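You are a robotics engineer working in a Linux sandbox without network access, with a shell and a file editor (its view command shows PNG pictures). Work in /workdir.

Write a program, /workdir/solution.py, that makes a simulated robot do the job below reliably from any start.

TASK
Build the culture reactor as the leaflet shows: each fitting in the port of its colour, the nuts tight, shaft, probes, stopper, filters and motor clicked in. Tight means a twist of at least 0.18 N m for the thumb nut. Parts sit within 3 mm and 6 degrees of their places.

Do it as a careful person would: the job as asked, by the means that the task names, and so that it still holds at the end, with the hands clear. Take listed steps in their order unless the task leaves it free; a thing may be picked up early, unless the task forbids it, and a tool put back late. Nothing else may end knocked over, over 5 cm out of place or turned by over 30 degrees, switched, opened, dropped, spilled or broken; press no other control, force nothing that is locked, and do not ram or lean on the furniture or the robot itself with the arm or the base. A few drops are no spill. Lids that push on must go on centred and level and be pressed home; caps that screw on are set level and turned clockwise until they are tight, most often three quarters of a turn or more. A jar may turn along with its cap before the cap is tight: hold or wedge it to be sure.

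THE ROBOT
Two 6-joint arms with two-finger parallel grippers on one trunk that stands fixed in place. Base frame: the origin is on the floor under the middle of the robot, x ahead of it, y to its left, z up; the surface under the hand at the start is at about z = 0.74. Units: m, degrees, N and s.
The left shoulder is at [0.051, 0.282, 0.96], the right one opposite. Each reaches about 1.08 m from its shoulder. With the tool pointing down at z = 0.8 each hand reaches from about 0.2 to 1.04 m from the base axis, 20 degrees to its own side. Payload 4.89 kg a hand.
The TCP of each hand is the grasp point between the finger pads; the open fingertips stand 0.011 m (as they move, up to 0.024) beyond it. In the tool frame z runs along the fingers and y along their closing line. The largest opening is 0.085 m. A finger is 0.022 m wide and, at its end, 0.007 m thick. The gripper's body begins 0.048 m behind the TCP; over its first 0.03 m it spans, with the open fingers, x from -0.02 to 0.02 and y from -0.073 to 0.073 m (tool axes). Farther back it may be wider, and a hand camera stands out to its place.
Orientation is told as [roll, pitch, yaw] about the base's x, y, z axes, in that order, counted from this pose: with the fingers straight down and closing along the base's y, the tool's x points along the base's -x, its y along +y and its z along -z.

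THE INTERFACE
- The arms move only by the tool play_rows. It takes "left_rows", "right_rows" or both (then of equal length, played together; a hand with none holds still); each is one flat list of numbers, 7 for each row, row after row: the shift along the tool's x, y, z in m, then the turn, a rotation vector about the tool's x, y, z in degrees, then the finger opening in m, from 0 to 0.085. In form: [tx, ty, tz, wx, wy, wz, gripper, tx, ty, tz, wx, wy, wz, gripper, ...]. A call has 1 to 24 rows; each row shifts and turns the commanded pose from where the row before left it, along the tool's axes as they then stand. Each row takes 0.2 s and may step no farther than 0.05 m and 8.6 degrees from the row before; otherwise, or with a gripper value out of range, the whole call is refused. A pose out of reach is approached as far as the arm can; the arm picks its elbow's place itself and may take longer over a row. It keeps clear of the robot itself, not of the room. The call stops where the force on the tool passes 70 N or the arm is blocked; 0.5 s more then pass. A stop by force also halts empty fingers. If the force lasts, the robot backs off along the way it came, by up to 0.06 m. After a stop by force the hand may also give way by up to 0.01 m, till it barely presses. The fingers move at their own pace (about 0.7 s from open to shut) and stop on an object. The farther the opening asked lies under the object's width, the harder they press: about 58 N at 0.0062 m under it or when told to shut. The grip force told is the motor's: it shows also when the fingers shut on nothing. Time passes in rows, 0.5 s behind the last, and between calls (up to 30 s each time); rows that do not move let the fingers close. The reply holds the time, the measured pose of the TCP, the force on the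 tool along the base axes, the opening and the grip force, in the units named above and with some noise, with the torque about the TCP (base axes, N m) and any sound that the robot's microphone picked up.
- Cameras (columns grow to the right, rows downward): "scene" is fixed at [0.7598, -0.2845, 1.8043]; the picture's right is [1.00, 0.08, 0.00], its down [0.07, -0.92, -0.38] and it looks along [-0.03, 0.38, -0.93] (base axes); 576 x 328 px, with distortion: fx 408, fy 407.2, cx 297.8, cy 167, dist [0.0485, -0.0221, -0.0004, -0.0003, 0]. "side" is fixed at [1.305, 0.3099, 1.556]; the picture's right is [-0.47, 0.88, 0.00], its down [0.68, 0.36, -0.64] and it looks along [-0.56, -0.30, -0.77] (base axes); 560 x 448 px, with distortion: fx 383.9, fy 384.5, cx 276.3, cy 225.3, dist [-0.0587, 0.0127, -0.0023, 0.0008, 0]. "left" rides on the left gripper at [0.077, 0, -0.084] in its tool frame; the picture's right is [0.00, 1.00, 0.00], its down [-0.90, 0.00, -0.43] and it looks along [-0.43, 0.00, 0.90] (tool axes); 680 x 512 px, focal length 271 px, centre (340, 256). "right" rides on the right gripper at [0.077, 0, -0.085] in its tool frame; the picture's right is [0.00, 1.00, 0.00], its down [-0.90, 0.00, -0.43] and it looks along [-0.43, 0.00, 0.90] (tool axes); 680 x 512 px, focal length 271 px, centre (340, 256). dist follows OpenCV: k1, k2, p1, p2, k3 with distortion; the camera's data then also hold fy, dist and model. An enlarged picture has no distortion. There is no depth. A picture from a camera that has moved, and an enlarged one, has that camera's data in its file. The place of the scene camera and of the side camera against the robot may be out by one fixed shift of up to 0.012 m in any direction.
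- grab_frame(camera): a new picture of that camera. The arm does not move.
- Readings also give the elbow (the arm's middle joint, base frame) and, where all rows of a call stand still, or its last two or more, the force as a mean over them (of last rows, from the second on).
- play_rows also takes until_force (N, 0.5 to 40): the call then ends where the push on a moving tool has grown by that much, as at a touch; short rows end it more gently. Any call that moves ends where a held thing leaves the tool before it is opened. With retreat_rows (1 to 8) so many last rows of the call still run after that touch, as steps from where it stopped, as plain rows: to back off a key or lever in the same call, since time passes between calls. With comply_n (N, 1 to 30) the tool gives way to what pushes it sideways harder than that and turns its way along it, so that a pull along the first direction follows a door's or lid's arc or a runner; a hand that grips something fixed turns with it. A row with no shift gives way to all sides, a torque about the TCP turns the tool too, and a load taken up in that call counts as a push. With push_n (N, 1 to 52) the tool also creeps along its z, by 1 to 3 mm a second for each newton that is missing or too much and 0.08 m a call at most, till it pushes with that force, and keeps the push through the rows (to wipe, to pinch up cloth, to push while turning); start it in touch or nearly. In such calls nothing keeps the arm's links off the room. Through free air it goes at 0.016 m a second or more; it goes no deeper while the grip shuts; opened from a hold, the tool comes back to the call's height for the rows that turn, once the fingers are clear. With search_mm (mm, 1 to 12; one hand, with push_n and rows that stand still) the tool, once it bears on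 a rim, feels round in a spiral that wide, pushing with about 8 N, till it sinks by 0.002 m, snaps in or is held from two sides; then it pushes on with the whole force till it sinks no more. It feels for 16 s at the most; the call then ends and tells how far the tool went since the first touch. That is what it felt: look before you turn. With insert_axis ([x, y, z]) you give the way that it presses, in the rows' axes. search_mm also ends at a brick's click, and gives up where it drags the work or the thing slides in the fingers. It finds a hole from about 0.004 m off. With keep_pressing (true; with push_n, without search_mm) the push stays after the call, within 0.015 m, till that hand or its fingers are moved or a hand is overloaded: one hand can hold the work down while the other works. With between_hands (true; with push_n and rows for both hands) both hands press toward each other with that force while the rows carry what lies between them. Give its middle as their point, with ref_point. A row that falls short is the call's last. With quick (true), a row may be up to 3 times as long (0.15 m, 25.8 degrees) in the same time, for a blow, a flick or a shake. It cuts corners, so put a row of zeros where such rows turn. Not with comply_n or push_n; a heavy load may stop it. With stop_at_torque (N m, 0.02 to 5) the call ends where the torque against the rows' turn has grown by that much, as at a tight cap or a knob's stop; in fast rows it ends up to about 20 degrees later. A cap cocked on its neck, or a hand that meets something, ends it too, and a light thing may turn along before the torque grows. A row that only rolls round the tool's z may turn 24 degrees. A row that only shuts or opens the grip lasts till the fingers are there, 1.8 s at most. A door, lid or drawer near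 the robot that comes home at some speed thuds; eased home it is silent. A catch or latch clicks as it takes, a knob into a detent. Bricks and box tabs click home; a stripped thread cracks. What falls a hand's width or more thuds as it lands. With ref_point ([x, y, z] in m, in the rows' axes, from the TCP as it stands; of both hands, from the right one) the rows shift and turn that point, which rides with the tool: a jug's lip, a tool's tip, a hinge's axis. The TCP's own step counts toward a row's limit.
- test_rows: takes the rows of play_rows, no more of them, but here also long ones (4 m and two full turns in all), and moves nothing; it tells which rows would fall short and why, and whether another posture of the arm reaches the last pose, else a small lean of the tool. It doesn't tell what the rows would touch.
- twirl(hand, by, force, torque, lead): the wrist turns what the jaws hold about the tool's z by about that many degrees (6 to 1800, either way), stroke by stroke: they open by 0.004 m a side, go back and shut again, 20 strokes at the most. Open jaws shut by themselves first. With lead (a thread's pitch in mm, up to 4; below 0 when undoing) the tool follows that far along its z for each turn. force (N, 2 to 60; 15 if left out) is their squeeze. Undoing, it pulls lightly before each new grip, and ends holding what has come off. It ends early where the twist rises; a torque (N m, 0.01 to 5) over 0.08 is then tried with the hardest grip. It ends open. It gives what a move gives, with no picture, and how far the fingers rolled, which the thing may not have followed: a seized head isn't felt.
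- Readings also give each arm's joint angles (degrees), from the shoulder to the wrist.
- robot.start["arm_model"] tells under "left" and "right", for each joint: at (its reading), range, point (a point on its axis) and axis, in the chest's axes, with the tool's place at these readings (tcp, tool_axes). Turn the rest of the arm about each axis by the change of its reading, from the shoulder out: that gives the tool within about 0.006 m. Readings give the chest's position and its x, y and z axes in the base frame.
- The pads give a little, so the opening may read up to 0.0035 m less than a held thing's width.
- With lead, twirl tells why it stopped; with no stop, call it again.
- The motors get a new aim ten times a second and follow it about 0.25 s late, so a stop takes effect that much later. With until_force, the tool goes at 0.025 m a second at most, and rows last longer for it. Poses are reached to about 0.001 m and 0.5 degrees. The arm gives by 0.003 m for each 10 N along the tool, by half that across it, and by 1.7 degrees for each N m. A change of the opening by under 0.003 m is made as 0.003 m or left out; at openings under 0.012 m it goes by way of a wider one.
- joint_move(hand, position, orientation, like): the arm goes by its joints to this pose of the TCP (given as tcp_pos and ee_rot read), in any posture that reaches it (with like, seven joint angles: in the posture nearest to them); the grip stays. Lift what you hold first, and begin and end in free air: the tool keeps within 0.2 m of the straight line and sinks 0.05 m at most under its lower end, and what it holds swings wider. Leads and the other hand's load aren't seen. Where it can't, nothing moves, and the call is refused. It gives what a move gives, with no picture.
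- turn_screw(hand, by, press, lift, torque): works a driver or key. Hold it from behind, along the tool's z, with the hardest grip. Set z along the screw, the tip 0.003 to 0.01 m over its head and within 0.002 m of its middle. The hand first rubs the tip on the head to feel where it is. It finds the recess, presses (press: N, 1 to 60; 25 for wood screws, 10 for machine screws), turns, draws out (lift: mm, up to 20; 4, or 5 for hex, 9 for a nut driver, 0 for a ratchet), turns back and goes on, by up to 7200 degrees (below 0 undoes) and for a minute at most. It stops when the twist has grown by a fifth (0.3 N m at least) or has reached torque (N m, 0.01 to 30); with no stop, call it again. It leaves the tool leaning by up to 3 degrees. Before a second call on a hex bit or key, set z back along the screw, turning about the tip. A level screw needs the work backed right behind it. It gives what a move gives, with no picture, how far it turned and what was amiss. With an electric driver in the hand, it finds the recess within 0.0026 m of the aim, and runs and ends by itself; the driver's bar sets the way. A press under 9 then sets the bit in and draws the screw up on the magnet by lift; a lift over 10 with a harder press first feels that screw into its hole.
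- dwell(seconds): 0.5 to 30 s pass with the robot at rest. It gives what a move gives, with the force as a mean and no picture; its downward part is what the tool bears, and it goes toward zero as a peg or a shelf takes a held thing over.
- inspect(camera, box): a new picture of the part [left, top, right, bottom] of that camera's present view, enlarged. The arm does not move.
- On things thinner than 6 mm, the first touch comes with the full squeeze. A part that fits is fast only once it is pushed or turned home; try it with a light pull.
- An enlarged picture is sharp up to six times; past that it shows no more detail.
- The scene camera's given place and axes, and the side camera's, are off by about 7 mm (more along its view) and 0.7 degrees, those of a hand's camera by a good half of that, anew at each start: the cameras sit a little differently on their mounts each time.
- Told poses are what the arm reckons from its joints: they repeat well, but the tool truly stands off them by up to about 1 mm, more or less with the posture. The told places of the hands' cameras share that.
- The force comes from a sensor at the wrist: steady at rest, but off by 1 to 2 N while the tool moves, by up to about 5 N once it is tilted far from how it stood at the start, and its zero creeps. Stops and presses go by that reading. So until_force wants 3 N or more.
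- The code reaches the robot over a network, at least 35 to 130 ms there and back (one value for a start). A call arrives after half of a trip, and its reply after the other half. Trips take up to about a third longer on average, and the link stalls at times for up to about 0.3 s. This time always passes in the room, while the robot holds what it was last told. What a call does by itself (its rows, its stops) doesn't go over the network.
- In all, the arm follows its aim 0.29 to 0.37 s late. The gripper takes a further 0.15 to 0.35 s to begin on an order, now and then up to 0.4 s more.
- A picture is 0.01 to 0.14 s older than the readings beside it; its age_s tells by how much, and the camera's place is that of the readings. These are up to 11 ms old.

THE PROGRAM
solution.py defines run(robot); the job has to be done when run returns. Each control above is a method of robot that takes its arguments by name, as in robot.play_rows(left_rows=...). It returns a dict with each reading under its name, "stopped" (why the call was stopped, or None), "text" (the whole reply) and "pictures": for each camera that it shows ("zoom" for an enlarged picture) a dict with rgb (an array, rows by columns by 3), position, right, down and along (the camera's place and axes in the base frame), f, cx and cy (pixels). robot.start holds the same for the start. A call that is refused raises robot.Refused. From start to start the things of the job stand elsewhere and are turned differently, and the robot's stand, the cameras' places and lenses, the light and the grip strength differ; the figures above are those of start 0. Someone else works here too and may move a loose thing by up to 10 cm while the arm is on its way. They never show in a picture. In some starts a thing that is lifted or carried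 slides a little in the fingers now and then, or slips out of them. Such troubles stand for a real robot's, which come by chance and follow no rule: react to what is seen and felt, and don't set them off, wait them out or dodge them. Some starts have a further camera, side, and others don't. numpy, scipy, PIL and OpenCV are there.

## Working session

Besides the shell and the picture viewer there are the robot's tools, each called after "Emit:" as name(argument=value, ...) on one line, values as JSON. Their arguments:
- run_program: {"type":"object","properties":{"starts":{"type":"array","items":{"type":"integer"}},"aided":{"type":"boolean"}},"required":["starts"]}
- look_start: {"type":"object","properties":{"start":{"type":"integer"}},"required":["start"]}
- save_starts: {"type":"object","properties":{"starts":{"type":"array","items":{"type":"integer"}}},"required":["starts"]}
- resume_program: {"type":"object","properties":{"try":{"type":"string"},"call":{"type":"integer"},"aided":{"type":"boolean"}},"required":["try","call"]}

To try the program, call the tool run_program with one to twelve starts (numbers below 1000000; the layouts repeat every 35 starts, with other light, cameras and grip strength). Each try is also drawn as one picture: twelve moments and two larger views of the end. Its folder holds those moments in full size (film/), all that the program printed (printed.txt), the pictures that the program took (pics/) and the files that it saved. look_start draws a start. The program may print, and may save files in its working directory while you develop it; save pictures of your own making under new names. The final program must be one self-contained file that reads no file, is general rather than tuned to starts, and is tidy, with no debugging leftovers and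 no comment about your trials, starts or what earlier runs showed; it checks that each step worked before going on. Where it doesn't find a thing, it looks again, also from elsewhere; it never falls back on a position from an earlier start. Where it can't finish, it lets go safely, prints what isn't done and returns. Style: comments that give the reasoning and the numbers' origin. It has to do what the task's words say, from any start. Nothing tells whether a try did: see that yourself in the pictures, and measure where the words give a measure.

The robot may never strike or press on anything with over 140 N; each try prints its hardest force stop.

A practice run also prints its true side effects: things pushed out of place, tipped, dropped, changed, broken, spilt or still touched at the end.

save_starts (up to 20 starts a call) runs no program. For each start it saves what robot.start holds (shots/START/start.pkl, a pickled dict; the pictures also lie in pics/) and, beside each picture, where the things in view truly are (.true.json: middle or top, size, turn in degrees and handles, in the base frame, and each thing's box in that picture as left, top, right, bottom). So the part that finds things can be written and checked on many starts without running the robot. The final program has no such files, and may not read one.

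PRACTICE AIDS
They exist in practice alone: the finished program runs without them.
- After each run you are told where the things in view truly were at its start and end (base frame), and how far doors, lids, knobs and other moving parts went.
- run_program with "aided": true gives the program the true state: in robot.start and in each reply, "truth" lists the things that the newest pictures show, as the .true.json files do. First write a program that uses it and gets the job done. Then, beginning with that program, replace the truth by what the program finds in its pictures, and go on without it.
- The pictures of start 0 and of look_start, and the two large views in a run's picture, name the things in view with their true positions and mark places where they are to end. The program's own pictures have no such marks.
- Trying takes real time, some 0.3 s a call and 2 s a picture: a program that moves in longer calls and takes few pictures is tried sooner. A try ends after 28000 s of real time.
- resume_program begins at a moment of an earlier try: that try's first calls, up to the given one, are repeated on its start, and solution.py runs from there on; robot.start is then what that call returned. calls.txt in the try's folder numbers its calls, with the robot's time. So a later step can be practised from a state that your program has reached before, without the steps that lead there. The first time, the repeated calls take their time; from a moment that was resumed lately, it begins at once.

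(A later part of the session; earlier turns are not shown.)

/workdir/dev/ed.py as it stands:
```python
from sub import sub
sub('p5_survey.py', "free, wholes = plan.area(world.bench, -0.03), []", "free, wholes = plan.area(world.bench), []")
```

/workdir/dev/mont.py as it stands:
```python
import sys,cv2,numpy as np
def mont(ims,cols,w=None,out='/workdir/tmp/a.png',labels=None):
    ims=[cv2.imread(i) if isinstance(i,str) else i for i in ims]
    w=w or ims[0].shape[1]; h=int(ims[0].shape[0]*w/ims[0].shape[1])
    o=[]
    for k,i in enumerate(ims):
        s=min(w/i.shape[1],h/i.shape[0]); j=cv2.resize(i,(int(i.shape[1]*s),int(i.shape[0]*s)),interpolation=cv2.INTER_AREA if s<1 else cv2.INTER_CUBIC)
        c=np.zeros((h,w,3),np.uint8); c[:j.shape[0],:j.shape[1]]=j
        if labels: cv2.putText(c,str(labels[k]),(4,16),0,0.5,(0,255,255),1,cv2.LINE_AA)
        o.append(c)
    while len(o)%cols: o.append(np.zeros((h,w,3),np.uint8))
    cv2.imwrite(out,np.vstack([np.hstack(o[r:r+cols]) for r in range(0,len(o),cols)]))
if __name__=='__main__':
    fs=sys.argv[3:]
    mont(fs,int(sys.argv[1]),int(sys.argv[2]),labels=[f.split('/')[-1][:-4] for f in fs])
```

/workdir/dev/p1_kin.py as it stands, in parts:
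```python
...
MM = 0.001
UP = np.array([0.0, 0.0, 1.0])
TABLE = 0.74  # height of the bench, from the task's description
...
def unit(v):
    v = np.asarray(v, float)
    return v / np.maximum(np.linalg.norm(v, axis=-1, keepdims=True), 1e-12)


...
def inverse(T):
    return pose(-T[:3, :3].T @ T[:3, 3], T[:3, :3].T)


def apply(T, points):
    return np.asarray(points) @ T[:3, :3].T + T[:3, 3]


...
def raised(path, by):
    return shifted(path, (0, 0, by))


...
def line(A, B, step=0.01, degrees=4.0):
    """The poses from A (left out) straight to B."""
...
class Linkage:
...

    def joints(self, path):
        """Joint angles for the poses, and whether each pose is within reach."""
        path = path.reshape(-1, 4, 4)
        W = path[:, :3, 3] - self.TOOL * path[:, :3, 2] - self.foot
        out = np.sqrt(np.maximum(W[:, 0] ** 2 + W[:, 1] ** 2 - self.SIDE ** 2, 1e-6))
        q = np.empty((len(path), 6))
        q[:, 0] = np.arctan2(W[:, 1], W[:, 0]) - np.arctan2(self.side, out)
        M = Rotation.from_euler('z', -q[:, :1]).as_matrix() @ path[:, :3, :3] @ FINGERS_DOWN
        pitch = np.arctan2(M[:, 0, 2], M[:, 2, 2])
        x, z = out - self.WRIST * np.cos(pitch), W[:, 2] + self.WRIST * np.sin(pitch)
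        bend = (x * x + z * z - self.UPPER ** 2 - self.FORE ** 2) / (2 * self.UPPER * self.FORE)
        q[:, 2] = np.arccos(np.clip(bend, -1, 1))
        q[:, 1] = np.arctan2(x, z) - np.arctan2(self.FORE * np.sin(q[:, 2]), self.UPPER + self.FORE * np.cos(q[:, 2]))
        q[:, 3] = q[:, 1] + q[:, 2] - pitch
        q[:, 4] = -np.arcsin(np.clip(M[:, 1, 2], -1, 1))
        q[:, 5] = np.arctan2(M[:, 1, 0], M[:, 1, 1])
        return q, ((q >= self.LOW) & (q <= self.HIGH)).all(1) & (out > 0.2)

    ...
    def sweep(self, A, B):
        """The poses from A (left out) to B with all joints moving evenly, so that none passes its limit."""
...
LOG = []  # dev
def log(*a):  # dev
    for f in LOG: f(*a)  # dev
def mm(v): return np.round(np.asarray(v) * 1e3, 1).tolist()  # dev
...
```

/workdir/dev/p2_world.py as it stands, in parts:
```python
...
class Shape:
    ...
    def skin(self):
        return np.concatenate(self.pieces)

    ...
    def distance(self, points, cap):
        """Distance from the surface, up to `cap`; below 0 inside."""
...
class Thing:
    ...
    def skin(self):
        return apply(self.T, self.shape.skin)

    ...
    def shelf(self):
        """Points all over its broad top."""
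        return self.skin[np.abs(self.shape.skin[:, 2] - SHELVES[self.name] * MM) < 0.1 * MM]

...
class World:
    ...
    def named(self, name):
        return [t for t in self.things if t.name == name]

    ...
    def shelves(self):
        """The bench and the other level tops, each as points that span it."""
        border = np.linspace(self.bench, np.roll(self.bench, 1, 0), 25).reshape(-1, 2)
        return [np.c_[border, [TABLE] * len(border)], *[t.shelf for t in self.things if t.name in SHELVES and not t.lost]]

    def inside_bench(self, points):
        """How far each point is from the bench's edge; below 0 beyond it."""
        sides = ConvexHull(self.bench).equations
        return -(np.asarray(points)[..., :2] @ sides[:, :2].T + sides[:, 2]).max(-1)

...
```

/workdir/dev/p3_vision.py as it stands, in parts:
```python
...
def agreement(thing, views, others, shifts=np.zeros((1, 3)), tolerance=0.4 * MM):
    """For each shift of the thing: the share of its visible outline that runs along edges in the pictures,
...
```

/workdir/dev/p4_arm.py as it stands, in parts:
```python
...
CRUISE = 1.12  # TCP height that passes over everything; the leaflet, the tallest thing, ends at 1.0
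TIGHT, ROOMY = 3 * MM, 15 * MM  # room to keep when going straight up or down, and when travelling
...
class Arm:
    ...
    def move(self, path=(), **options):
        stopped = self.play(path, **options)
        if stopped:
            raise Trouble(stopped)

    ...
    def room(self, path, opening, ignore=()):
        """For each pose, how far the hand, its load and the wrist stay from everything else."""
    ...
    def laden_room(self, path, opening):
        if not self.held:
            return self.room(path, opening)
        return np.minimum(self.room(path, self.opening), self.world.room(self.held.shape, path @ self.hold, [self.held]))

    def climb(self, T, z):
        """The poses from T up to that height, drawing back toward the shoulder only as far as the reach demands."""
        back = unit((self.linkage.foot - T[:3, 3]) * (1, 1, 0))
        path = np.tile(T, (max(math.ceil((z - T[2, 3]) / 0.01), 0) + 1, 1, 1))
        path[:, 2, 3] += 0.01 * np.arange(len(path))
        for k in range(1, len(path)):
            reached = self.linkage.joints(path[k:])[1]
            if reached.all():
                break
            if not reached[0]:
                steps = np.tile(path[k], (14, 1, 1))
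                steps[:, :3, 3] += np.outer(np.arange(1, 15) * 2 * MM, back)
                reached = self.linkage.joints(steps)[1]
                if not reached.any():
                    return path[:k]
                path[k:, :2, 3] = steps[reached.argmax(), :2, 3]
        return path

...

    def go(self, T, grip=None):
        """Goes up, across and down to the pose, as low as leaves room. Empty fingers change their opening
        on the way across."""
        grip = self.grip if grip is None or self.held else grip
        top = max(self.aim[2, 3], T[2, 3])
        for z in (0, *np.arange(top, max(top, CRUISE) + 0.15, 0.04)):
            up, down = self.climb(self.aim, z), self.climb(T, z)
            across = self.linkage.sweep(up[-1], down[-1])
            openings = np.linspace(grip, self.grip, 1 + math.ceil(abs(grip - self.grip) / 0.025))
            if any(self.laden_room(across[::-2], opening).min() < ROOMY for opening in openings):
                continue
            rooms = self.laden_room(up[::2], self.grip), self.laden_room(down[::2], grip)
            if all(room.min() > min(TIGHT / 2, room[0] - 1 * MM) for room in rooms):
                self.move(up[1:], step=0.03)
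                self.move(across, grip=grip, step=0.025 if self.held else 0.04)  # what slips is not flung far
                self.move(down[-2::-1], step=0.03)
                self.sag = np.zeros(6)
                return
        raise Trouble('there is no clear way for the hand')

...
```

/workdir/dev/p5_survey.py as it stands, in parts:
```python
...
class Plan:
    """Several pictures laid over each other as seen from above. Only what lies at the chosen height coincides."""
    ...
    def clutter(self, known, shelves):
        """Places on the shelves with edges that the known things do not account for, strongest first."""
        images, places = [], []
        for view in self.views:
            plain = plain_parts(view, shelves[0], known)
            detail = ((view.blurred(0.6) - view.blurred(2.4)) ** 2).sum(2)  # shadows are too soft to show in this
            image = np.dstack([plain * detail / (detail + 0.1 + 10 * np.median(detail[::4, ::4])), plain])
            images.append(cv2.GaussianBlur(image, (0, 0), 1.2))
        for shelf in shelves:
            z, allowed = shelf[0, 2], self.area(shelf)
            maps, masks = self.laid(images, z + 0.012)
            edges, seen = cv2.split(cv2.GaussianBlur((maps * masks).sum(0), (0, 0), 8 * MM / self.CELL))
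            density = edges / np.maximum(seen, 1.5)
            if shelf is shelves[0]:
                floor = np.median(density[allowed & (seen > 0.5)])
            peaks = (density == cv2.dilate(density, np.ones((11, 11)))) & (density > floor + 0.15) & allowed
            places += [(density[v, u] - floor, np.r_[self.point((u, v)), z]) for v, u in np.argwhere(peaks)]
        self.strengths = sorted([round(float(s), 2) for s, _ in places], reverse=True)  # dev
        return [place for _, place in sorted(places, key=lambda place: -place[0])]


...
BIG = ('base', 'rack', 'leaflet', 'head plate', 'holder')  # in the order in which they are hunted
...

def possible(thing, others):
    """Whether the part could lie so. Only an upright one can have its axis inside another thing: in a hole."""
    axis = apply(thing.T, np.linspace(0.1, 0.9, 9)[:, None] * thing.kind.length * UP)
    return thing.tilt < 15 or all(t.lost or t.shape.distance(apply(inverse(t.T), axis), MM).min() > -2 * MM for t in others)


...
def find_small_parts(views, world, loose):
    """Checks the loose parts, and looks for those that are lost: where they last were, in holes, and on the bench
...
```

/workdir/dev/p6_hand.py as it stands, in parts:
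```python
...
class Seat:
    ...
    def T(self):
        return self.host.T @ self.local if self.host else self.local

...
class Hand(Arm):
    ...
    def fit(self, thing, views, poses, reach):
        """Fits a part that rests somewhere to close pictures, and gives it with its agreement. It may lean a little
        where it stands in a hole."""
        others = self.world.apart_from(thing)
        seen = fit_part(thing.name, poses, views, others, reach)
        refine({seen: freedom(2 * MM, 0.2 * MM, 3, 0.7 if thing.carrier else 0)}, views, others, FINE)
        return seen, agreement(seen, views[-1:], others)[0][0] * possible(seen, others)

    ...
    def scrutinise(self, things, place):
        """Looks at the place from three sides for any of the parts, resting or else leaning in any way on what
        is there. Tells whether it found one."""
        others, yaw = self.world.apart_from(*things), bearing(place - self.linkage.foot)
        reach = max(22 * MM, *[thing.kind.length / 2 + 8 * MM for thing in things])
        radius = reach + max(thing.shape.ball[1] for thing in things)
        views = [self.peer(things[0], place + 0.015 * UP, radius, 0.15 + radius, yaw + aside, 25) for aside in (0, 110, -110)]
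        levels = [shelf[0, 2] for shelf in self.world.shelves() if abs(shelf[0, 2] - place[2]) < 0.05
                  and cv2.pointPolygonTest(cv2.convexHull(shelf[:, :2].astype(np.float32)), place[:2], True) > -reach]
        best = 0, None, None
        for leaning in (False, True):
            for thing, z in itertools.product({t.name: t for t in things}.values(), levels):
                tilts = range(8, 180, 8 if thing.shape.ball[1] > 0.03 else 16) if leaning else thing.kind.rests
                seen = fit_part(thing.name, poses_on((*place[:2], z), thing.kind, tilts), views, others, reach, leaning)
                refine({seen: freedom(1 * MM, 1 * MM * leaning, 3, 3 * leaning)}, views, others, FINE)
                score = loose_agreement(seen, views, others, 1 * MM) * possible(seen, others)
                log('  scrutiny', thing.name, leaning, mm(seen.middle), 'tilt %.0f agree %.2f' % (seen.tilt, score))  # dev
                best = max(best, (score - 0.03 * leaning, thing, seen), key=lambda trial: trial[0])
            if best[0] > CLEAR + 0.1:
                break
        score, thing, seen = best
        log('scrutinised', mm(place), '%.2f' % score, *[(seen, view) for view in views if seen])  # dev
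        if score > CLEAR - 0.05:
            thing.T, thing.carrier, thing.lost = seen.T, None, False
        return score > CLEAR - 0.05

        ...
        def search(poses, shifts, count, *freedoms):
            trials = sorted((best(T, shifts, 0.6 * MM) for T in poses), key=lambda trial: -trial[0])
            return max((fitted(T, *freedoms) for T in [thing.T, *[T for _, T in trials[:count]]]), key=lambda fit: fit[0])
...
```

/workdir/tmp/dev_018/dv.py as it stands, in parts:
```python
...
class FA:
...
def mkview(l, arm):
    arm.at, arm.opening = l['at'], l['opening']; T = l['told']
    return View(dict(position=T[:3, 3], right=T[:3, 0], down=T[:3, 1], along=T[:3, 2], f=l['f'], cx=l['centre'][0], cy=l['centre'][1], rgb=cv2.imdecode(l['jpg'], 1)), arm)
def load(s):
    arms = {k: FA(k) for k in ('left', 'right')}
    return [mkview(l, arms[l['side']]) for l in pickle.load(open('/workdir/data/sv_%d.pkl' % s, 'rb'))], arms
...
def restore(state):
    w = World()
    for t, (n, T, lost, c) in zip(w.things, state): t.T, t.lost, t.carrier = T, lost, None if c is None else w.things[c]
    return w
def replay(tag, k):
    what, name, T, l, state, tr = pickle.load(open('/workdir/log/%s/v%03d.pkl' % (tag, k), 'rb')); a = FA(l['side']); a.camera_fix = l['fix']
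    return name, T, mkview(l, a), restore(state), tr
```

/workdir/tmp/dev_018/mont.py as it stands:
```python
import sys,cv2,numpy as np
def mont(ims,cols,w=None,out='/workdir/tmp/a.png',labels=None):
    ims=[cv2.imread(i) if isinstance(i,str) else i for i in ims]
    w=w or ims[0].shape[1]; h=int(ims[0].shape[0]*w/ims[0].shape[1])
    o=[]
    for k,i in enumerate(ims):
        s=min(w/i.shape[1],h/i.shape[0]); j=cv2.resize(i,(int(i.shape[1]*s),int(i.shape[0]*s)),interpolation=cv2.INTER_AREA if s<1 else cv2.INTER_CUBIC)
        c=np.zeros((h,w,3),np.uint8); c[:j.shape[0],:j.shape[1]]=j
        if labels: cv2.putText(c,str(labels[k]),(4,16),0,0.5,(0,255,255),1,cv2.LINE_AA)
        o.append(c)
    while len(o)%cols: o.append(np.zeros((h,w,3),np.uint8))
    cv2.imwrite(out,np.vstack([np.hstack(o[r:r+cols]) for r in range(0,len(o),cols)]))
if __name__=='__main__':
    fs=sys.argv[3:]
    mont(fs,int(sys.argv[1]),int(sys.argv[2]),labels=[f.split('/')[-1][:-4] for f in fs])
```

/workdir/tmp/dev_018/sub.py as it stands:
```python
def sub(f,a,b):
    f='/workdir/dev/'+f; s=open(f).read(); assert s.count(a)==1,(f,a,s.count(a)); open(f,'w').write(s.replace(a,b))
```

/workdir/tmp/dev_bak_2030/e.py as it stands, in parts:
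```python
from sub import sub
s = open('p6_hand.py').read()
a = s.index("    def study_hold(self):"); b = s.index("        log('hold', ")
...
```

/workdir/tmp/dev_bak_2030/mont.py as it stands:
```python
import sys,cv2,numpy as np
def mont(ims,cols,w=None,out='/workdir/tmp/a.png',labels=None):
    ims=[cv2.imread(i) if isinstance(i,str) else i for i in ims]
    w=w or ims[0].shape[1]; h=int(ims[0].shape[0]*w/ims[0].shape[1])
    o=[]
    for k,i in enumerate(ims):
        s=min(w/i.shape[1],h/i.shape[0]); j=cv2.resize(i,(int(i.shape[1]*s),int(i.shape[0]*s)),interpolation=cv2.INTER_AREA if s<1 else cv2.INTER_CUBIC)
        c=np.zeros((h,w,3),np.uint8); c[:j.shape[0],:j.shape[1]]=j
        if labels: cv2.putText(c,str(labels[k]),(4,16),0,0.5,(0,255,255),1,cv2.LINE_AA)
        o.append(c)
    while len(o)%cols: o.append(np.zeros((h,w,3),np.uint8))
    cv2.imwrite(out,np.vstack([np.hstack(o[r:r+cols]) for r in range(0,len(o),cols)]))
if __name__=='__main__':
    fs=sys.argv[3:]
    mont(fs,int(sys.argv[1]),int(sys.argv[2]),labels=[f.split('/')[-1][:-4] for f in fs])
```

```bash
cd /workdir/dev; ./py mont.py 3 600 ../log/030_start72/012.jpg ../log/030_start72/013.jpg ../log/030_start72/014.jpg ../log/030_start72/015.jpg ../log/030_start72/016.jpg ../log/030_start72/017.jpg; grep -v "    off\|  found\|  check\|hunt" ../log/030_start50/log.txt | sed -n '4,70p' | cut -c1-170
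```

```text
46/60s survey [('rack', [736.7, -104.3]), ('base', [914.2, 43.4]), ('leafl', [1230.7, 50.9]), ('holde', [674.4, -17.4]), ('head ', [1081.0, 212.4])]  []
46/60s clutter [[1032.0, 580.0, 740.0], [519.0, -266.0, 740.0], [546.0, -293.0, 740.0], [381.0, -125.0, 740.0], [426.0, -173.0, 740.0], [450.0, -197.0, 740.0], [474.0, -2
46/60s == stage 1 stirrer shaft cpu 84
46/60s draw [-120.0, 50.0, 0.0] ['steel impeller']
49/95s   rests 0.76 0.76 differ 0
49/95s fit steel impeller [784.6, 225.9, 749.5] by [-1.0, -0.1, 0.0] tilt 0.0 agree 0.76 #1 true-seen [1.4, -0.9, 0.5] tilt 0
49/95s relocate steel impeller left [570.0, 70.0] lean 0 tilt 0 to 0
52/100s fit steel impeller [784.7, 225.8, 749.6] by [0.1, -0.2, 0.1] tilt 0.0 agree 0.63 #2 true-seen [1.3, -0.8, 0.4] tilt 0
55/105s grip 16.6 ([0.1, 0.3, 0.3], [-0.1, -0.3, 0.1]) [0.  0.9 1.3]
56/107s     risen [0.3, 0.4, -0.1] [-0.1, -0.3, 0.1]
59/111s hold 0.56 ([-0.6, 0.6, 0.1], [0.0, 0.2, -1.5]) slid 0.55 ([-0.6, 0.6, 0.0], [0.3, 0.2, -1.6]) #3 true-seen [1.1, -0.6, -0.6] tilt 0
60/114s   down 12.0 ([-0.7, 0.4, 12.2], [0.2, 0.4, 0.0]) [0.  0.6 0. ] None 
61/116s   down 3.0 ([-0.3, 0.1, 2.9], [-0.1, 0.1, 0.0]) [-0.1  0.6  0.5] None 
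62/117s     stop [570.2, 69.5, 776.1] aim [1.3, -0.2, -3.0] [-0.5  0.8  1.4] [-0.11 -0.09  0.01] stopped in row 2 (left hand): the force on the tool changed by as much as
62/117s   down -2.5 ([-0.5, -0.0, -0.0], [-0.1, 0.1, 0.0]) [-0.5  0.8  1.4] STOP 
64/120s     risen [0.1, -0.2, 0.5] [0.0, 0.0, 0.0]
64/120s draw [-120.0, 50.0, 0.0] []
68/130s base [915.0, 43.8, 740.0] -131.24 ([0.8, 0.4, 0.0], [0.0, 0.0, 0.2]) agree 0.73 0.48 ([-0.4, 0.8, 12.7], [0.1, 0.4, 0.5]) #4 true-seen [-0.0, -0.8, 0.0] tilt 0
74/146s drag [-120.0, 50.0, 0.0] [-117.7, 49.5, -4.6] 4.8 [ 6.9 -2.9 -3. ]
76/150s     risen [-1.5, 0.1, 3.9] [0.3, 0.3, 0.0]
92/175s base [796.5, 93.7, 740.0] -137.26 ([-0.8, 0.4, 0.0], [0.0, 0.0, -6.0]) agree 0.76 0.57 ([0.1, 0.4, 12.8], [0.2, 0.3, 0.5]) #5 #6 #7 #8 #9 true-seen [0.5, -0.7, 0.
95/180s fit stirrer shaft [720.0, -152.8, 804.5] by [1.1, -0.1, -0.0] tilt 0.2 agree 0.81 #10 true-seen [-0.0, -1.2, -0.5] tilt 0
95/180s pick stirrer shaft lean 0 [0.0, -0.0, 118.5]
99/184s fit stirrer shaft [720.0, -153.2, 804.4] by [-0.1, -0.4, -0.1] tilt 0.4 agree 0.75 #11 true-seen [0.0, -0.8, -0.4] tilt 0
102/189s grip 9.9 ([-0.3, -0.0, -0.0], [-0.1, 0.1, 0.1]) [-0.3  0.5  1. ]
103/192s     risen [0.7, 0.3, 0.7] [-0.1, 0.2, 0.2]
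106/197s     stop [779.9, 12.2, 1035.0] aim [16.6, 81.3, -1.5] [-0.9  0.4  0.7] [-0.06 -0.17 -0.01] INDUCED: the held thing left the tool
106/197s TROUBLE the stirrer shaft slipped out of the fingers
163/281s survey [('rack', [736.7, -104.3]), ('base', [796.5, 93.7]), ('leafl', [1230.7, 50.9]), ('holde', [674.4, -17.4]), ('head ', [1081.0, 212.4])]  []
166/299s   rests 0.47 0.51 differ 2
166/299s fit stirrer shaft [1040.2, 589.3, 744.9] by [10.2, -2.0, -0.0] tilt 90.0 agree 0.51 #12 true-seen [-260.2, -584.3, 45.1] tilt 38
166/299s clutter [[777.0, -2.0, 760.0], [1092.0, 517.0, 740.0], [783.0, -2.0, 740.0], [1173.0, 430.0, 740.0], [327.0, -71.0, 740.0], [426.0, -173.0, 740.0], [483.0, -230.
169/304s   rests 0.50 0.52 differ 0
169/304s fit stirrer shaft [1049.0, 581.2, 744.9] by [8.8, -8.1, 0.0] tilt 90.0 agree 0.52 #13 true-seen [-269.0, -576.2, 45.1] tilt 38
169/304s relocate stirrer shaft left [787.6, 339.8] lean 120 tilt 90 to 90
173/316s fit stirrer shaft [1050.2, 579.8, 744.9] by [1.2, -1.4, 0.0] tilt 90.0 agree 0.52 #14 true-seen [-270.2, -574.8, 45.1] tilt 38
176/321s   opening 0.0
178/324s     risen [0.6, -0.3, 3.1] [0.0, -0.0, 0.2]
178/324s TROUBLE the fingers did not close on the stirrer shaft as they should
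233/404s survey [('rack', [736.7, -104.3]), ('base', [796.5, 93.7]), ('leafl', [1230.7, 50.9]), ('holde', [674.4, -17.4]), ('head ', [1081.0, 212.4])]  []
237/427s   rests 0.79 0.79 differ 180
237/427s fit stirrer shaft [548.0, -289.8, 744.9] by [-7.3, 8.1, -0.0] tilt 90.0 agree 0.79 #15 true-seen [232.0, 294.8, 45.1] tilt 38
237/427s clutter [[1011.0, 598.0, 740.0], [777.0, 1.0, 760.0], [1074.0, 532.0, 740.0], [780.0, -2.0, 740.0], [420.0, -167.0, 740.0], [1152.0, 454.0, 740.0], [357.0, -101.
242/441s   rests 0.69 0.69 differ 180
242/441s fit stirrer shaft [537.1, -291.7, 744.9] by [-10.9, -1.9, -0.0] tilt 90.0 agree 0.69 #16 true-seen [242.9, 296.7, 45.1] tilt 38
242/441s pick stirrer shaft lean 45 [-22.2, -0.0, 119.1]
245/445s fit stirrer shaft [539.0, -293.2, 744.8] by [1.9, -1.5, -0.0] tilt 90.0 agree 0.26 #17 true-seen [241.0, 298.2, 45.2] tilt 38
245/445s TROUBLE the stirrer shaft is not where it was
288/517s survey [('rack', [736.7, -104.3]), ('base', [796.5, 93.7]), ('leafl', [1230.7, 50.9]), ('holde', [674.4, -17.4]), ('head ', [1081.0, 212.4])]  []
292/538s   rests 0.85 0.85 differ 0
292/538s fit stirrer shaft [471.7, -214.6, 744.9] by [0.9, 1.2, 0.0] tilt 90.0 agree 0.85 #18 true-seen [308.3, 219.6, 45.1] tilt 38
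292/538s clutter [[777.0, -2.0, 760.0], [1173.0, 433.0, 740.0], [780.0, -5.0, 740.0], [408.0, -146.0, 740.0], [552.0, -296.0, 740.0], [600.0, -341.0, 740.0], [360.0, -98.
309/573s base [796.5, 93.8, 740.0] -137.24 ([0.0, 0.1, 0.0], [0.0, 0.0, 0.0]) agree 0.76 0.56 ([0.1, -0.0, 12.7], [0.1, 0.3, 0.5]) #19 #20 #21 #22 #23 true-seen [0.5, -0.
312/579s   rests 0.45 0.44 differ 180
322/596s   scrutiny stirrer shaft False [518.1, -266.1, 744.9] tilt 90 agree 0.31
322/596s   scrutiny stirrer shaft True [517.5, -267.7, 740.9] tilt 90 agree 0.55
322/596s scrutinised [471.7, -214.6, 740.0] 0.52 #24 #25 #26 true-seen [262.5, 272.7, 49.1] tilt 38
326/640s shoved stirrer shaft [45.0, 77.9, 0.0] [4.0, 0.0, 18.0] slant 0 [45.4, 86.3, -3.9]
328/643s     risen [-3.0, 2.2, -3.6] [0.1, -0.2, -0.6]
331/646s   rests 0.00 0.02 differ 115
331/646s fit stirrer shaft [564.9, -178.8, 744.9] by [2.1, 10.5, 4.0] tilt 90.0 agree 0.02 #27 true-seen [215.1, 183.8, 45.1] tilt 38
331/646s TROUBLE the stirrer shaft is not where it was
389/732s survey [('rack', [736.7, -104.3]), ('base', [796.5, 93.8]), ('leafl', [1230.7, 50.9]), ('holde', [674.4, -17.4]), ('head ', [1081.0, 212.4])]  []
392/751s   rests 0.51 0.52 differ 0
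392/751s fit stirrer shaft [1039.1, 590.8, 744.9] by [8.7, 0.1, 0.0] tilt 90.0 agree 0.51 #28 true-seen [-259.1, -585.8, 45.1] tilt 38
392/751s clutter [[777.0, -2.0, 760.0], [1089.0, 517.0, 740.0], [783.0, -2.0, 740.0], [474.0, -224.0, 740.0], [450.0, -200.0, 740.0], [510.0, -257.0, 740.0], [363.0, -110
395/756s   rests 0.45 0.49 differ 1
```

View /workdir/tmp/a.png

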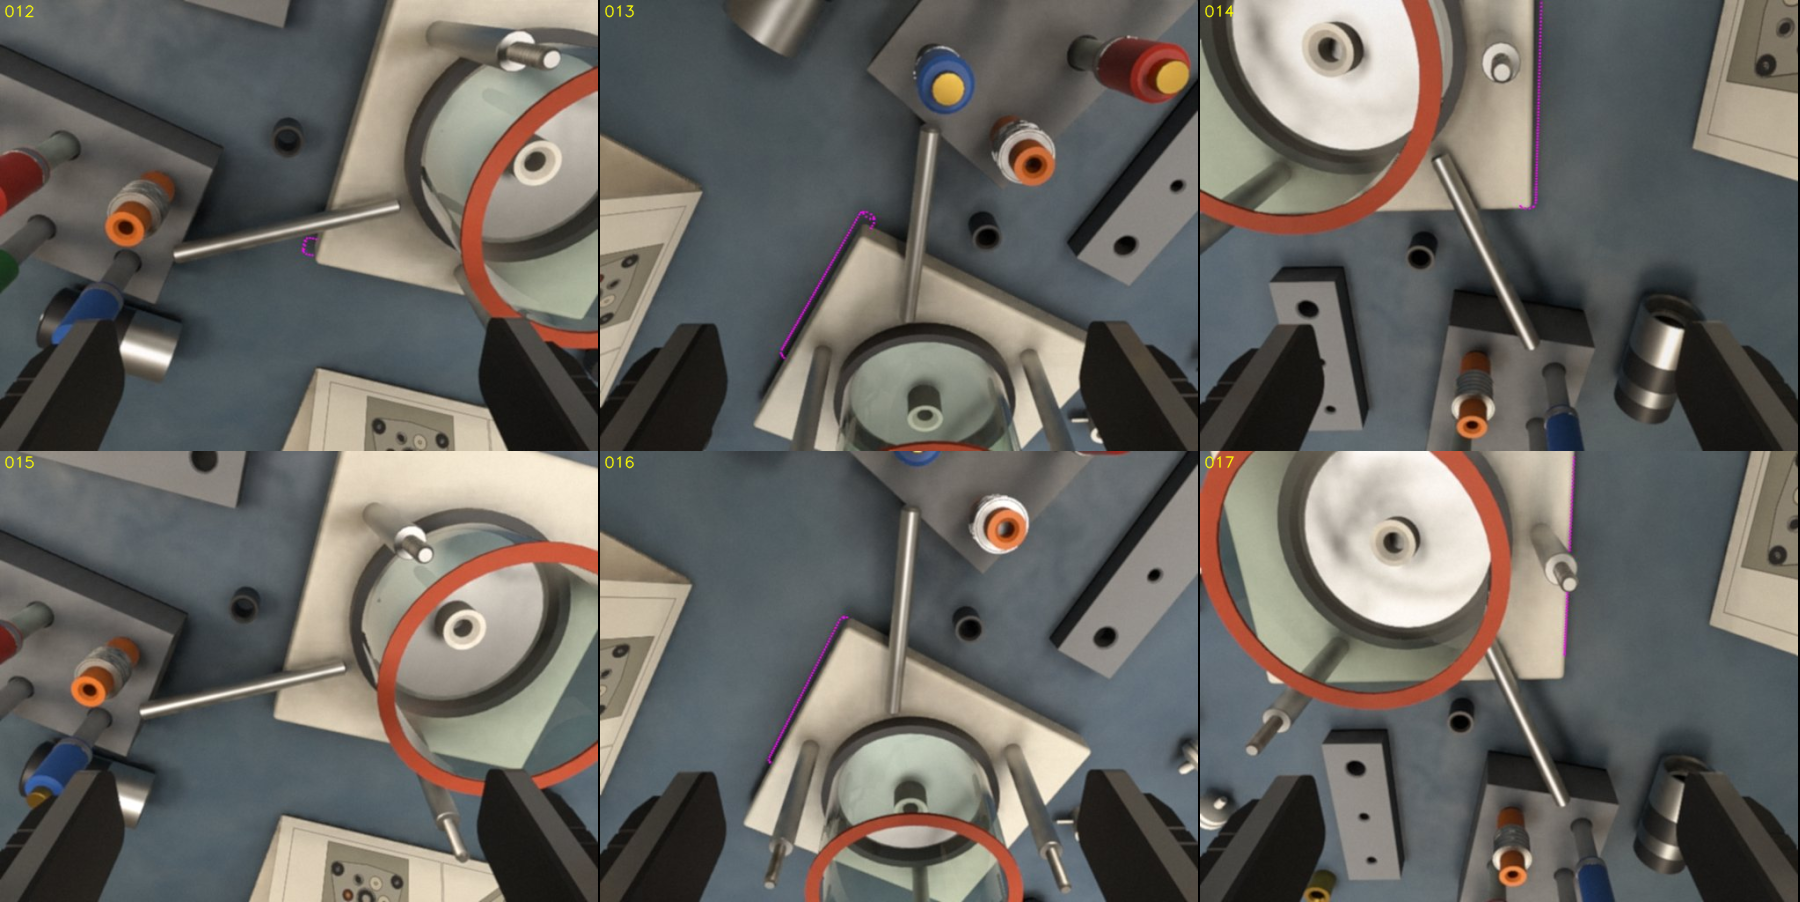

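```bash
cd /workdir/dev; cat mont.py | head -20; ls ../log/030_start50/*.pkl | head -50 | tr '\n' ' '
```

```text
import sys,cv2,numpy as np
def mont(ims,cols,w=None,out='/workdir/tmp/a.png',labels=None):
    ims=[cv2.imread(i) if isinstance(i,str) else i for i in ims]
    w=w or ims[0].shape[1]; h=int(ims[0].shape[0]*w/ims[0].shape[1])
    o=[]
    for k,i in enumerate(ims):
        s=min(w/i.shape[1],h/i.shape[0]); j=cv2.resize(i,(int(i.shape[1]*s),int(i.shape[0]*s)),interpolation=cv2.INTER_AREA if s<1 else cv2.INTER_CUBIC)
        c=np.zeros((h,w,3),np.uint8); c[:j.shape[0],:j.shape[1]]=j
        if labels: cv2.putText(c,str(labels[k]),(4,16),0,0.5,(0,255,255),1,cv2.LINE_AA)
        o.append(c)
    while len(o)%cols: o.append(np.zeros((h,w,3),np.uint8))
    cv2.imwrite(out,np.vstack([np.hstack(o[r:r+cols]) for r in range(0,len(o),cols)]))
if __name__=='__main__':
    fs=sys.argv[3:]
    mont(fs,int(sys.argv[1]),int(sys.argv[2]),labels=[f.split('/')[-1][:-4] for f in fs])
../log/030_start50/1.pkl ../log/030_start50/sv1.pkl ../log/030_start50/sv10.pkl ../log/030_start50/sv2.pkl ../log/030_start50/sv3.pkl ../log/030_start50/sv4.pkl ../log/030_start50/sv5.pkl ../log/030_start50/sv6.pkl ../log/030_start50/sv7.pkl ../log/030_start50/sv8.pkl ../log/030_start50/sv9.pkl ../log/030_start50/v001.pkl ../log/030_start50/v002.pkl ../log/030_start50/v003.pkl ../log/030_start50/v004.pkl ../log/030_start50/v005.pkl ../log/030_start50/v006.pkl ../log/030_start50/v007.pkl ../log/030_start50/v008.pkl ../log/030_start50/v009.pkl ../log/030_start50/v010.pkl ../log/030_start50/v011.pkl ../log/030_start50/v012.pkl ../log/030_start50/v013.pkl ../log/030_start50/v014.pkl ../log/030_start50/v015.pkl ../log/030_start50/v016.pkl ../log/030_start50/v017.pkl ../log/030_start50/v018.pkl ../log/030_start50/v019.pkl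 ../log/030_start50/v020.pkl ../log/030_start50/v021.pkl ../log/030_start50/v022.pkl ../log/030_start50/v023.pkl ../log/030_start50/v024.pkl ../log/030_start50/v025.pkl ../log/030_start50/v026.pkl ../log/030_start50/v027.pkl ../log/030_start50/v028.pkl ../log/030_start50/v029.pkl ../log/030_start50/v030.pkl ../log/030_start50/v031.pkl ../log/030_start50/v032.pkl ../log/030_start50/v033.pkl ../log/030_start50/v034.pkl ../log/030_start50/v035.pkl ../log/030_start50/v036.pkl ../log/030_start50/v037.pkl ../log/030_start50/v038.pkl ../log/030_start50/v039.pkl 
```

```bash
cd /workdir/dev; cat t19.py; cat > t41.py <<'E'
from p7_job import *
import dv, pickle, glob
np.set_printoptions(precision=3, suppress=True)
for d in sorted(glob.glob('../log/030_*')) + sorted(glob.glob('../log/026_*')):
    try: job = pickle.load(open(d + '/1.pkl','rb'))[0]
    except Exception: continue
    w = job.world; b = w.bench
    cl = [eval(l.split('clutter ')[1]) for l in open(d + '/log.txt') if ' clutter ' in l]
    ins = sorted(int(1e3 * w.inside_bench(np.array(p) / 1e3)) for c in cl for p in c if w.inside_bench(np.array(p) / 1e3) < .05)
    parts = min(int(1e3 * w.inside_bench(t.middle)) for t in w.things[1:] if t.kind)
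    print(d[7:], 'size', mm([np.linalg.norm(b[1] - b[0]), np.linalg.norm(b[2] - b[1])]), 'nearest part', parts, ins[::max(1, len(ins) // 8)])
E
./py t41.py
```

```text
"""first surveys -> data/s_<layout>.pkl, then dry runs"""
from t7 import *
import glob, p7_job
def first(f):
    L = pickle.load(open(f, 'rb')); L = L[0] if isinstance(L, tuple) else L; arms = {k: FA(k) for k in ('left', 'right')}
    return [mkview(l, arms[l['side']]) for l in L]
for f in sys.argv[1:]:
    s = int(f.split('start')[1].split('/')[0]) % 35; V = first(f); w = World(); t0 = time.process_time()
    find_big_things(V, w); find_small_parts(V, w, []); T = truth(s); out = []
    for t in w.things[1:]:
        c = [x for x in T if x['name'].endswith(t.name)]
        if t.lost: out.append(t.name + ' LOST')
        elif c and min(flat_distance(x['centre'], t.middle) for x in c) > (.02 if t.name == 'head plate' else .006): out.append(t.name + ' WRONG')
    G = shift_grid(.012, .001); worst = 0
    for v, n in itertools.product(V, ('base', 'head plate', 'rack', 'holder')):
        t, others = w.whole(w.one(n)); sc, l = agreement(t, [v], others, G, .001)
        if l > .2: worst = max(worst, np.linalg.norm(G[sc.argmax()]))
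    out.append('worst %.0f' % (worst * 1000)); out += [str(mm(a.camera_fix[:3, 3])) for a in {v.arm: 0 for v in V}]
    left = Plan(V).clutter([t for t in w.things[1:] if not t.lost], w.shelves())
    pickle.dump(([(t.name, t.T, t.lost, t.carrier and w.things.index(t.carrier)) for t in w.things], w.bench), open('/workdir/data/s_%d.pkl' % s, 'wb'))
    print(s, 'cpu %.0f' % (time.process_time() - t0), *out, 'left', len(left), flush=True)
030_start41 size [972.1, 692.8] nearest part 47 []
030_start45 size [700.0, 971.6] nearest part 49 []
030_start47 size [703.2, 979.6] nearest part 74 [22, 22, 22, 22, 23, 23]
030_start50 size [709.7, 990.7] nearest part 98 [3, 5, 5, 5, 7, 10, 26, 28, 32]
030_start51 size [963.0, 696.0] nearest part 31 []
030_start60 size [699.0, 966.0] nearest part 55 []
030_start72 size [697.6, 976.9] nearest part 122 []
030_start74 size [697.9, 969.4] nearest part 57 []
026_start1 size [699.2, 969.6] nearest part 43 []
026_start13 size [693.7, 967.3] nearest part 44 []
026_start21 size [697.9, 967.3] nearest part 67 []
026_start23 size [704.7, 975.0] nearest part 59 [4, 8]
026_start24 size [969.0, 699.0] nearest part 99 []
026_start31 size [695.8, 965.2] nearest part 55 []
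026_start34 size [698.0, 969.9] nearest part 45 []
026_start4 size [695.8, 961.0] nearest part 54 []
```

```bash
cd /workdir/dev; cat > e1.py <<'E'
from sub import sub
# 1. climb: the last two joints do not move in it
sub('p1_kin.py', '''    def joints(self, path):
        """Joint angles for the poses, and whether each pose is within reach."""''', '''    def joints(self, path, checked=6):
        """Joint angles for the poses, and whether each pose is within the reach of so many joints."""''')
sub('p1_kin.py', "return q, ((q >= self.LOW) & (q <= self.HIGH)).all(1) & (out > 0.2)", "return q, ((q >= self.LOW) & (q <= self.HIGH))[:, :checked].all(1) & (out > 0.2)")
sub('p4_arm.py', '''        """The poses from T up to that height, drawing back toward the shoulder only as far as the reach demands."""''',
 '''        """The poses from T up to that height, drawing back toward the shoulder only as far as the reach demands.
        The last two joints hardly move in this, so they may be a little past their planned ends."""''')
sub('p4_arm.py', "reached = self.linkage.joints(path[k:])[1]", "reached = self.linkage.joints(path[k:], 4)[1]")
sub('p4_arm.py', "reached = self.linkage.joints(steps)[1]", "reached = self.linkage.joints(steps, 4)[1]")
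# 2. go
sub('p4_arm.py', '''    def go(self, T, grip=None):
        """Goes up, across and down to the pose, as low as leaves room. Empty fingers change their opening
        on the way across."""
        grip = self.grip if grip is None or self.held else grip
        top = max(self.aim[2, 3], T[2, 3])
        for z in (0, *np.arange(top, max(top, CRUISE) + 0.15, 0.04)):
            up, down = self.climb(self.aim, z), self.climb(T, z)
            across = self.linkage.sweep(up[-1], down[-1])
            openings = np.linspace(grip, self.grip, 1 + math.ceil(abs(grip - self.grip) / 0.025))
            if any(self.laden_room(across[::-2], opening).min() < ROOMY for opening in openings):
                continue
            rooms = self.laden_room(up[::2], self.grip), self.laden_room(down[::2], grip)
            if all(room.min() > min(TIGHT / 2, room[0] - 1 * MM) for room in rooms):
                self.move(up[1:], step=0.03)
                self.move(across, grip=grip, step=0.025 if self.held else 0.04)  # what slips is not flung far
                self.move(down[-2::-1], step=0.03)
''', '''    def lowered(self, up, across):
        """The same way, but low over the bench as far as that is clear, so that a part cannot fall far. The climb
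        is made 0.2 m before the end at the latest, which is well off the base."""
        low = raised(across, up[0][2, 3] - up[-1][2, 3])
        fine = self.linkage.joints(low)[1] & (np.linalg.norm((low - across[-1])[:, :2, 3], axis=1) > 0.2)
        for k in range(np.cumprod(fine & (self.laden_room(low, self.grip) > ROOMY)).sum() - 1, 0, -2):
            climb = line(low[k], across[k])
            if self.laden_room(climb[::2], self.grip).min() > ROOMY:
                return up[:1], np.concatenate([low[:k + 1], climb, across[k + 1:]])
        return up, across

    def go(self, T, grip=None):
        """Goes up, across and down to the pose, as low as leaves room. Empty fingers change their opening
        on the way across. Where there is only a narrow way, it goes slowly and stops at a touch."""
        grip = self.grip if grip is None or self.held else grip
        top = max(self.aim[2, 3], T[2, 3])
        for narrow, z in itertools.product((False, True), (0, *np.arange(top, max(top, CRUISE) + 0.15, 0.04))):
            up, down = self.climb(self.aim, z), self.climb(T, z)
            across = self.linkage.sweep(up[-1], down[-1])
            openings = np.linspace(grip, self.grip, 1 + math.ceil(abs(grip - self.grip) / 0.025))
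            if any(self.laden_room(across[::-2], opening).min() < (2 * TIGHT if narrow else ROOMY) for opening in openings):
                continue
            rooms = self.laden_room(up[::2], self.grip), self.laden_room(down[::2], grip)
            if all(room.min() > min(TIGHT / 2, room[0] - 1 * MM) - 2 * MM * narrow for room in rooms):
                if narrow: log('  NARROW')  # dev
                care = {'until_force': 10} if narrow else {}
                if self.held and len(up) > 4:
                    up, across = self.lowered(up, across)
                self.move(up[1:], step=0.03, **care)
                self.move(across, grip=grip, step=0.025 if self.held else 0.04, **care)  # what slips is not flung far
                self.move(down[-2::-1], step=0.03, **care)
''')
# 3. clutter along the bench's edges
sub('p5_survey.py', '''            if shelf is shelves[0]:
                floor = np.median(density[allowed & (seen > 0.5)])
''', '''            if shelf is shelves[0]:  # neither the bench's grain counts, nor lines of 0.2 m or more along its sides
                floor = np.median(density[allowed & (seen > 0.5)])
                for side in unit(np.diff(cv2.boxPoints(cv2.minAreaRect(np.float32(shelf[:, :2])))[:3], axis=0)):
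                    ruler = cv2.line(np.zeros((67, 67), np.uint8), *np.int32(33.5 + np.outer((33, -33), side)).tolist(), 1)
                    density -= np.maximum(cv2.morphologyEx(density, cv2.MORPH_OPEN, ruler) - floor, 0)
''')
sub('p5_survey.py', '''def possible(thing, others):
    """Whether the part could lie so. Only an upright one can have its axis inside another thing: in a hole."""
    axis = apply(thing.T, np.linspace(0.1, 0.9, 9)[:, None] * thing.kind.length * UP)
    return thing.tilt < 15 or all(t.lost or t.shape.distance(apply(inverse(t.T), axis), MM).min() > -2 * MM for t in others)
''', '''def credible(thing, views, others):
    """How far a good fit may be believed, from 0 to 1. Only an upright part can reach into another thing: in a
    hole. And a rod fits any long edge, but then it fits as well when shifted along by half its length."""
    if thing.tilt < 15:
        return 1
    core = thing.skin + 3 * MM * unit(apply(thing.T, thing.shape.skin * UP) - thing.skin)
    if core[:, 2].min() < TABLE - 2 * MM or any(t.shape.distance(apply(inverse(t.T), core), MM).min() < -1 * MM for t in others):
        return 0
    shifts = np.outer((0, 0.5, -0.5), thing.kind.length * thing.T[:3, 2])
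    here, *along = agreement(thing, views, others, shifts, 0.8 * MM)[0]
    return np.clip(3 * (1 - max(along) / max(here, 0.01)), 0, 1)
''')
sub('p5_survey.py', "possible(thing, others)", "credible(thing, views, others)")
sub('p6_hand.py', "[0][0] * possible(seen, others)", "[0][0] * credible(seen, views, others)")
sub('p6_hand.py', "1 * MM) * possible(seen, others)", "1 * MM) * credible(seen, views, others)")
E
./py e1.py; grep -n "possible" p*.py t*.py | head; cat > t42.py <<'E'
"""later surveys offline"""
from p7_job import *
import dv, pickle, sys, time, p1_kin
p1_kin.LOG[:] = [lambda *a: print(*[x for x in a if not isinstance(x, tuple)])]
tag = sys.argv[1]
job = pickle.load(open('../log/%s/1.pkl' % tag,'rb'))[0]
for k in sys.argv[3:]:
    L, st = pickle.load(open('../log/%s/sv%s.pkl' % (tag, k), 'rb')); arms = {s: dv.FA(s) for s in ('left', 'right')}
    V = [dv.mkview(l, arms[l['side']]) for l in L]
    for l in L: arms[l['side']].camera_fix = l['fix']
    w = dv.restore(st); w.bench = job.world.bench
    t = w.named(sys.argv[2])[0]; t.lost, t.T, t.carrier = True, np.eye(4), None
    t0 = time.process_time()
    find_small_parts(V, w, [t for t in w.things if t.kind and not t.carrier and t.name not in BIG])
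    print(k, 'lost', [t.name for t in w.things if t.lost], mm(Plan(V).clutter([t for t in w.things[1:] if not t.lost], w.shelves())), 'cpu %.0f' % (time.process_time() - t0))
E
./py t42.py 030_start50 'stirrer shaft' 2 3 4; ./py t42.py 030_start72 'stirrer shaft' 2 6
```

```text
2 lost ['stirrer shaft'] [[777.0, -2.0, 760.0], [780.0, -2.0, 740.0], [1224.0, 373.0, 740.0]] cpu 5
  found stirrer shaft [1312.0, 305.6, 744.9] tilt 90 gain 0.103
3 lost [] [[777.0, -2.0, 760.0], [780.0, -2.0, 740.0]] cpu 4
4 lost ['stirrer shaft'] [[777.0, -2.0, 760.0], [780.0, -5.0, 740.0], [717.0, -143.0, 740.0], [723.0, 46.0, 760.0], [639.0, -53.0, 740.0], [1176.0, 436.0, 740.0], [690.0, -149.0, 779.0]] cpu 3
2 lost ['stirrer shaft'] [[792.0, 28.0, 760.0], [792.0, 4.0, 740.0], [798.0, 28.0, 740.0], [768.0, -50.0, 740.0]] cpu 7
  found stirrer shaft [521.0, -127.5, 744.9] tilt 90 gain 0.362
6 lost [] [] cpu 5
```

```bash
cd /workdir/dev; cat > e1.py <<'E'
from sub import sub
sub('p5_survey.py', '''    core = thing.skin + 3 * MM * unit(apply(thing.T, thing.shape.skin * UP) - thing.skin)
    if core[:, 2].min() < TABLE - 2 * MM or any(t.shape.distance(apply(inverse(t.T), core), MM).min() < -1 * MM for t in others):
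        return 0
''', '''    depths = [t.shape.distance(apply(inverse(t.T), thing.skin), MM).min() for t in others if not t.lost]
    if min(thing.skin[:, 2].min() - TABLE, *depths, 0) < -4 * MM:
        return 0
''')
E
./py e1.py; cat > t43.py <<'E'
"""scrutiny offline: tag, first view number"""
from p7_job import *
import dv, pickle, sys, time, p1_kin
p1_kin.LOG[:] = [lambda *a: print(*[x for x in a if not isinstance(x, tuple)])]
class Rb: start = dict(left_ee_rot=[0,0,0], left_tcp_pos=[.5,.3,1.1], left_wrist_force=[0]*3, left_wrist_torque=[0]*3, left_opening=.085)
import re, glob
for tag in sys.argv[1:]:
  job = pickle.load(open('../log/%s/1.pkl' % tag,'rb'))[0]
  for l in open('../log/%s/log.txt' % tag):
    m = re.search(r'scrutinised (\[.*?\]) (\S+) #(\d+) #', l)
    if not m: continue
    k = int(m.group(3)); R = [dv.replay(tag, k + i) for i in range(3)]; name, T, _, w, tr = R[0]; w.bench = job.world.bench
    h = Hand(Rb, 'left', w); V = iter([r[2] for r in R]); h.peer = lambda *a: next(V)
    t = min(w.named(name), key=lambda t: not t.lost); t0 = time.process_time(); p1_kin.LOG[:] = []
    out = []; p1_kin.LOG[:] = [lambda *a: out.append(a[2]) if a[0] == 'scrutinised' else 0]
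    ok = h.scrutinise([t], np.array(eval(m.group(1))) / 1e3); c = [x for x in tr if x['name'].endswith(name)]
    c = c and min(c, key=lambda x: np.linalg.norm(x['centre'] - t.middle))
    print(tag, k, name, 'was', m.group(2), 'now', out, ok, ok and c and (mm(c['centre'] - t.middle), c['tilt'], round(t.tilt)), 'cpu %.0f' % (time.process_time() - t0), flush=True)
E
./py t43.py 030_start72 030_start50 $(cd ../log; ls -d 026_*)
```

```text
030_start72 12 stirrer shaft was 0.56 now ['0.61'] True ([1.9, 0.8, 5.2], 82, 83) cpu 132
030_start72 15 stirrer shaft was 0.82 now ['0.58'] True ([-1.0, -0.6, 3.1], 82, 79) cpu 82
030_start72 18 stirrer shaft was 0.84 now ['0.52'] True ([3.2, 9.6, 1.0], 82, 101) cpu 80
030_start72 26 stirrer shaft was 0.60 now ['0.59'] True ([0.9, 1.2, -1.3], 82, 103) cpu 126
030_start50 24 stirrer shaft was 0.52 now ['0.12'] False False cpu 39
030_start50 32 spacer sleeve was 0.33 now ['0.27'] False False cpu 14
030_start50 35 spacer sleeve was 0.87 now ['0.87'] True ([0.0, -0.1, 0.0], 0, 0) cpu 1
030_start50 38 thumb nut was 0.19 now ['0.19'] False False cpu 10
030_start50 41 thumb nut was 0.17 now ['0.17'] False False cpu 10
030_start50 45 stirrer shaft was 0.34 now ['0.13'] False False cpu 38
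```

```bash
cd /workdir/log; grep -v "    off\|  found\|  check\|hunt\|  scrutiny" 030_start74/log.txt | grep -A14 "INDUCED" | cut -c1-170 | tail -42; grep -h "confirm" 02[3-9]*/log.txt 030*/log.txt | awk '{n=$3" "$4; for(i=1;i<=NF;i++) if($i=="agree") a=$(i+1); if(!(n in m)||a<m[n]) m[n]=a; s[n]+=a; c[n]++} END{for(n in m) if (c[n]>3) print n, m[n], s[n]/c[n], c[n]}' | sort
```

```text
58/112s     stop [840.5, 339.5, 797.8] aim [-0.7, 0.3, 0.9] [-0.1 -0.3  0.2] [ 0.05 -0.04  0.01] INDUCED: the held thing left the tool
58/112s TROUBLE the thumb nut slipped out of the fingers
114/187s survey [('rack', [751.3, -146.7]), ('base', [889.0, 57.5]), ('leafl', [1221.6, 65.6]), ('holde', [675.3, -18.7]), ('head ', [1107.4, 273.5])]  []
117/192s   rests 0.52 0.60 differ 180
117/192s fit thumb nut [781.7, 363.0, 749.1] by [1.6, -2.5, 0.1] tilt 180.0 agree 0.60 #3 true-seen [-1.7, 1.0, -0.1] tilt 180
117/192s clutter []
117/192s draw [-80.0, 70.0, 0.0] []
120/199s base [889.3, 57.7, 740.0] 132.77 ([0.3, 0.2, 0.0], [0.0, 0.0, 0.0]) agree 0.70 0.51 ([4.4, 1.4, 1.8], [-0.1, 0.5, -0.3]) #4 true-seen [-1.3, 0.3, 0.0] tilt 0
125/213s drag [-80.0, 70.0, 0.0] [-78.2, 66.9, -3.6] 4.9 [ 7.7 -6.  -1.2]
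127/216s     risen [-1.9, 1.6, 3.2] [0.6, 0.6, -0.0]
143/242s base [809.6, 125.2, 740.0] 129.98 ([-1.4, 0.6, 0.0], [0.0, 0.0, -2.8]) agree 0.79 0.58 ([3.1, -1.1, 1.9], [-0.2, 0.6, -0.3]) #5 #6 #7 #8 #9 true-seen [0.4, -0.2,
146/247s fit stirrer shaft [733.7, -195.7, 804.4] by [-0.5, -0.2, -0.1] tilt 0.4 agree 0.90 #10 true-seen [1.3, 0.7, -0.4] tilt 0
146/247s pick stirrer shaft lean 12 [2.0, -1.7, 120.2]
149/252s fit stirrer shaft [734.0, -194.8, 804.5] by [0.3, 0.9, 0.0] tilt 0.0 agree 0.85 #11 true-seen [1.0, -0.2, -0.5] tilt 0
152/257s grip 10.0 ([0.3, 0.2, -0.5], [0.1, -0.1, -0.1]) [-0.3 -0.5  0.4]
--
212/344s     stop [809.4, 124.5, 945.8] aim [0.5, 0.6, 0.5] [0.4 0.  0.1] [0.01 0.07 0.01] INDUCED: the held thing left the tool
212/344s TROUBLE the spacer sleeve slipped out of the fingers
266/424s survey [('rack', [751.3, -146.7]), ('base', [809.8, 125.0]), ('leafl', [1221.6, 65.6]), ('holde', [675.3, -18.7]), ('head ', [1107.4, 273.5])] LOST ['spacer slee
266/424s clutter []
308/492s survey [('rack', [751.3, -146.7]), ('base', [809.8, 125.0]), ('leafl', [1221.6, 65.6]), ('holde', [675.3, -18.7]), ('head ', [1107.4, 273.5])] LOST ['spacer slee
308/492s clutter []
365/574s survey [('rack', [751.3, -146.7]), ('base', [809.8, 125.0]), ('leafl', [1221.6, 65.6]), ('holde', [675.3, -18.7]), ('head ', [1107.4, 273.5])] LOST ['spacer slee
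368/608s   rests 0.89 0.89 differ 0
368/608s fit plastic impeller [969.5, -75.0, 749.5] by [-1.1, 1.8, 0.0] tilt 0.0 agree 0.89 #22 true-seen [-2.5, -0.0, 0.5] tilt 0
373/615s   rests 0.65 0.65 differ 0
373/615s fit thumb nut [688.6, 86.2, 749.0] by [-0.2, -0.3, 0.0] tilt 0.0 agree 0.65 #23 true-seen [1.4, -0.2, -0.0] tilt 0
378/629s   rests 0.64 0.64 differ 0
378/629s fit thumb nut [779.3, 364.1, 749.0] by [-0.3, -0.2, -0.0] tilt 180.0 agree 0.64 #24 true-seen [0.7, -0.1, -0.0] tilt 180
381/632s   rests 0.62 0.62 differ 0
381/632s fit thumb nut [699.6, 205.8, 749.0] by [0.1, -0.0, 0.0] tilt 0.0 agree 0.62 #25 true-seen [0.4, 0.2, -0.0] tilt 0
acidity probe 0.67 0.741429 7
air pipe 0.60 0.684286 7
blanking stopper 0.56 0.69 7
drive coupling 0.60 0.69 7
filter [0.3, 0.62 0.72 4
head plate 0.80 0.847143 7
oxygen probe 0.67 0.761429 7
plastic impeller 0.49 0.537143 7
spacer sleeve 0.74 0.793333 9
steel impeller 0.34 0.448 10
stirrer shaft 0.67 0.757143 14
temperature probe 0.70 0.777143 7
thumb nut 0.70 0.76 21
vent condenser 0.58 0.72 6
```

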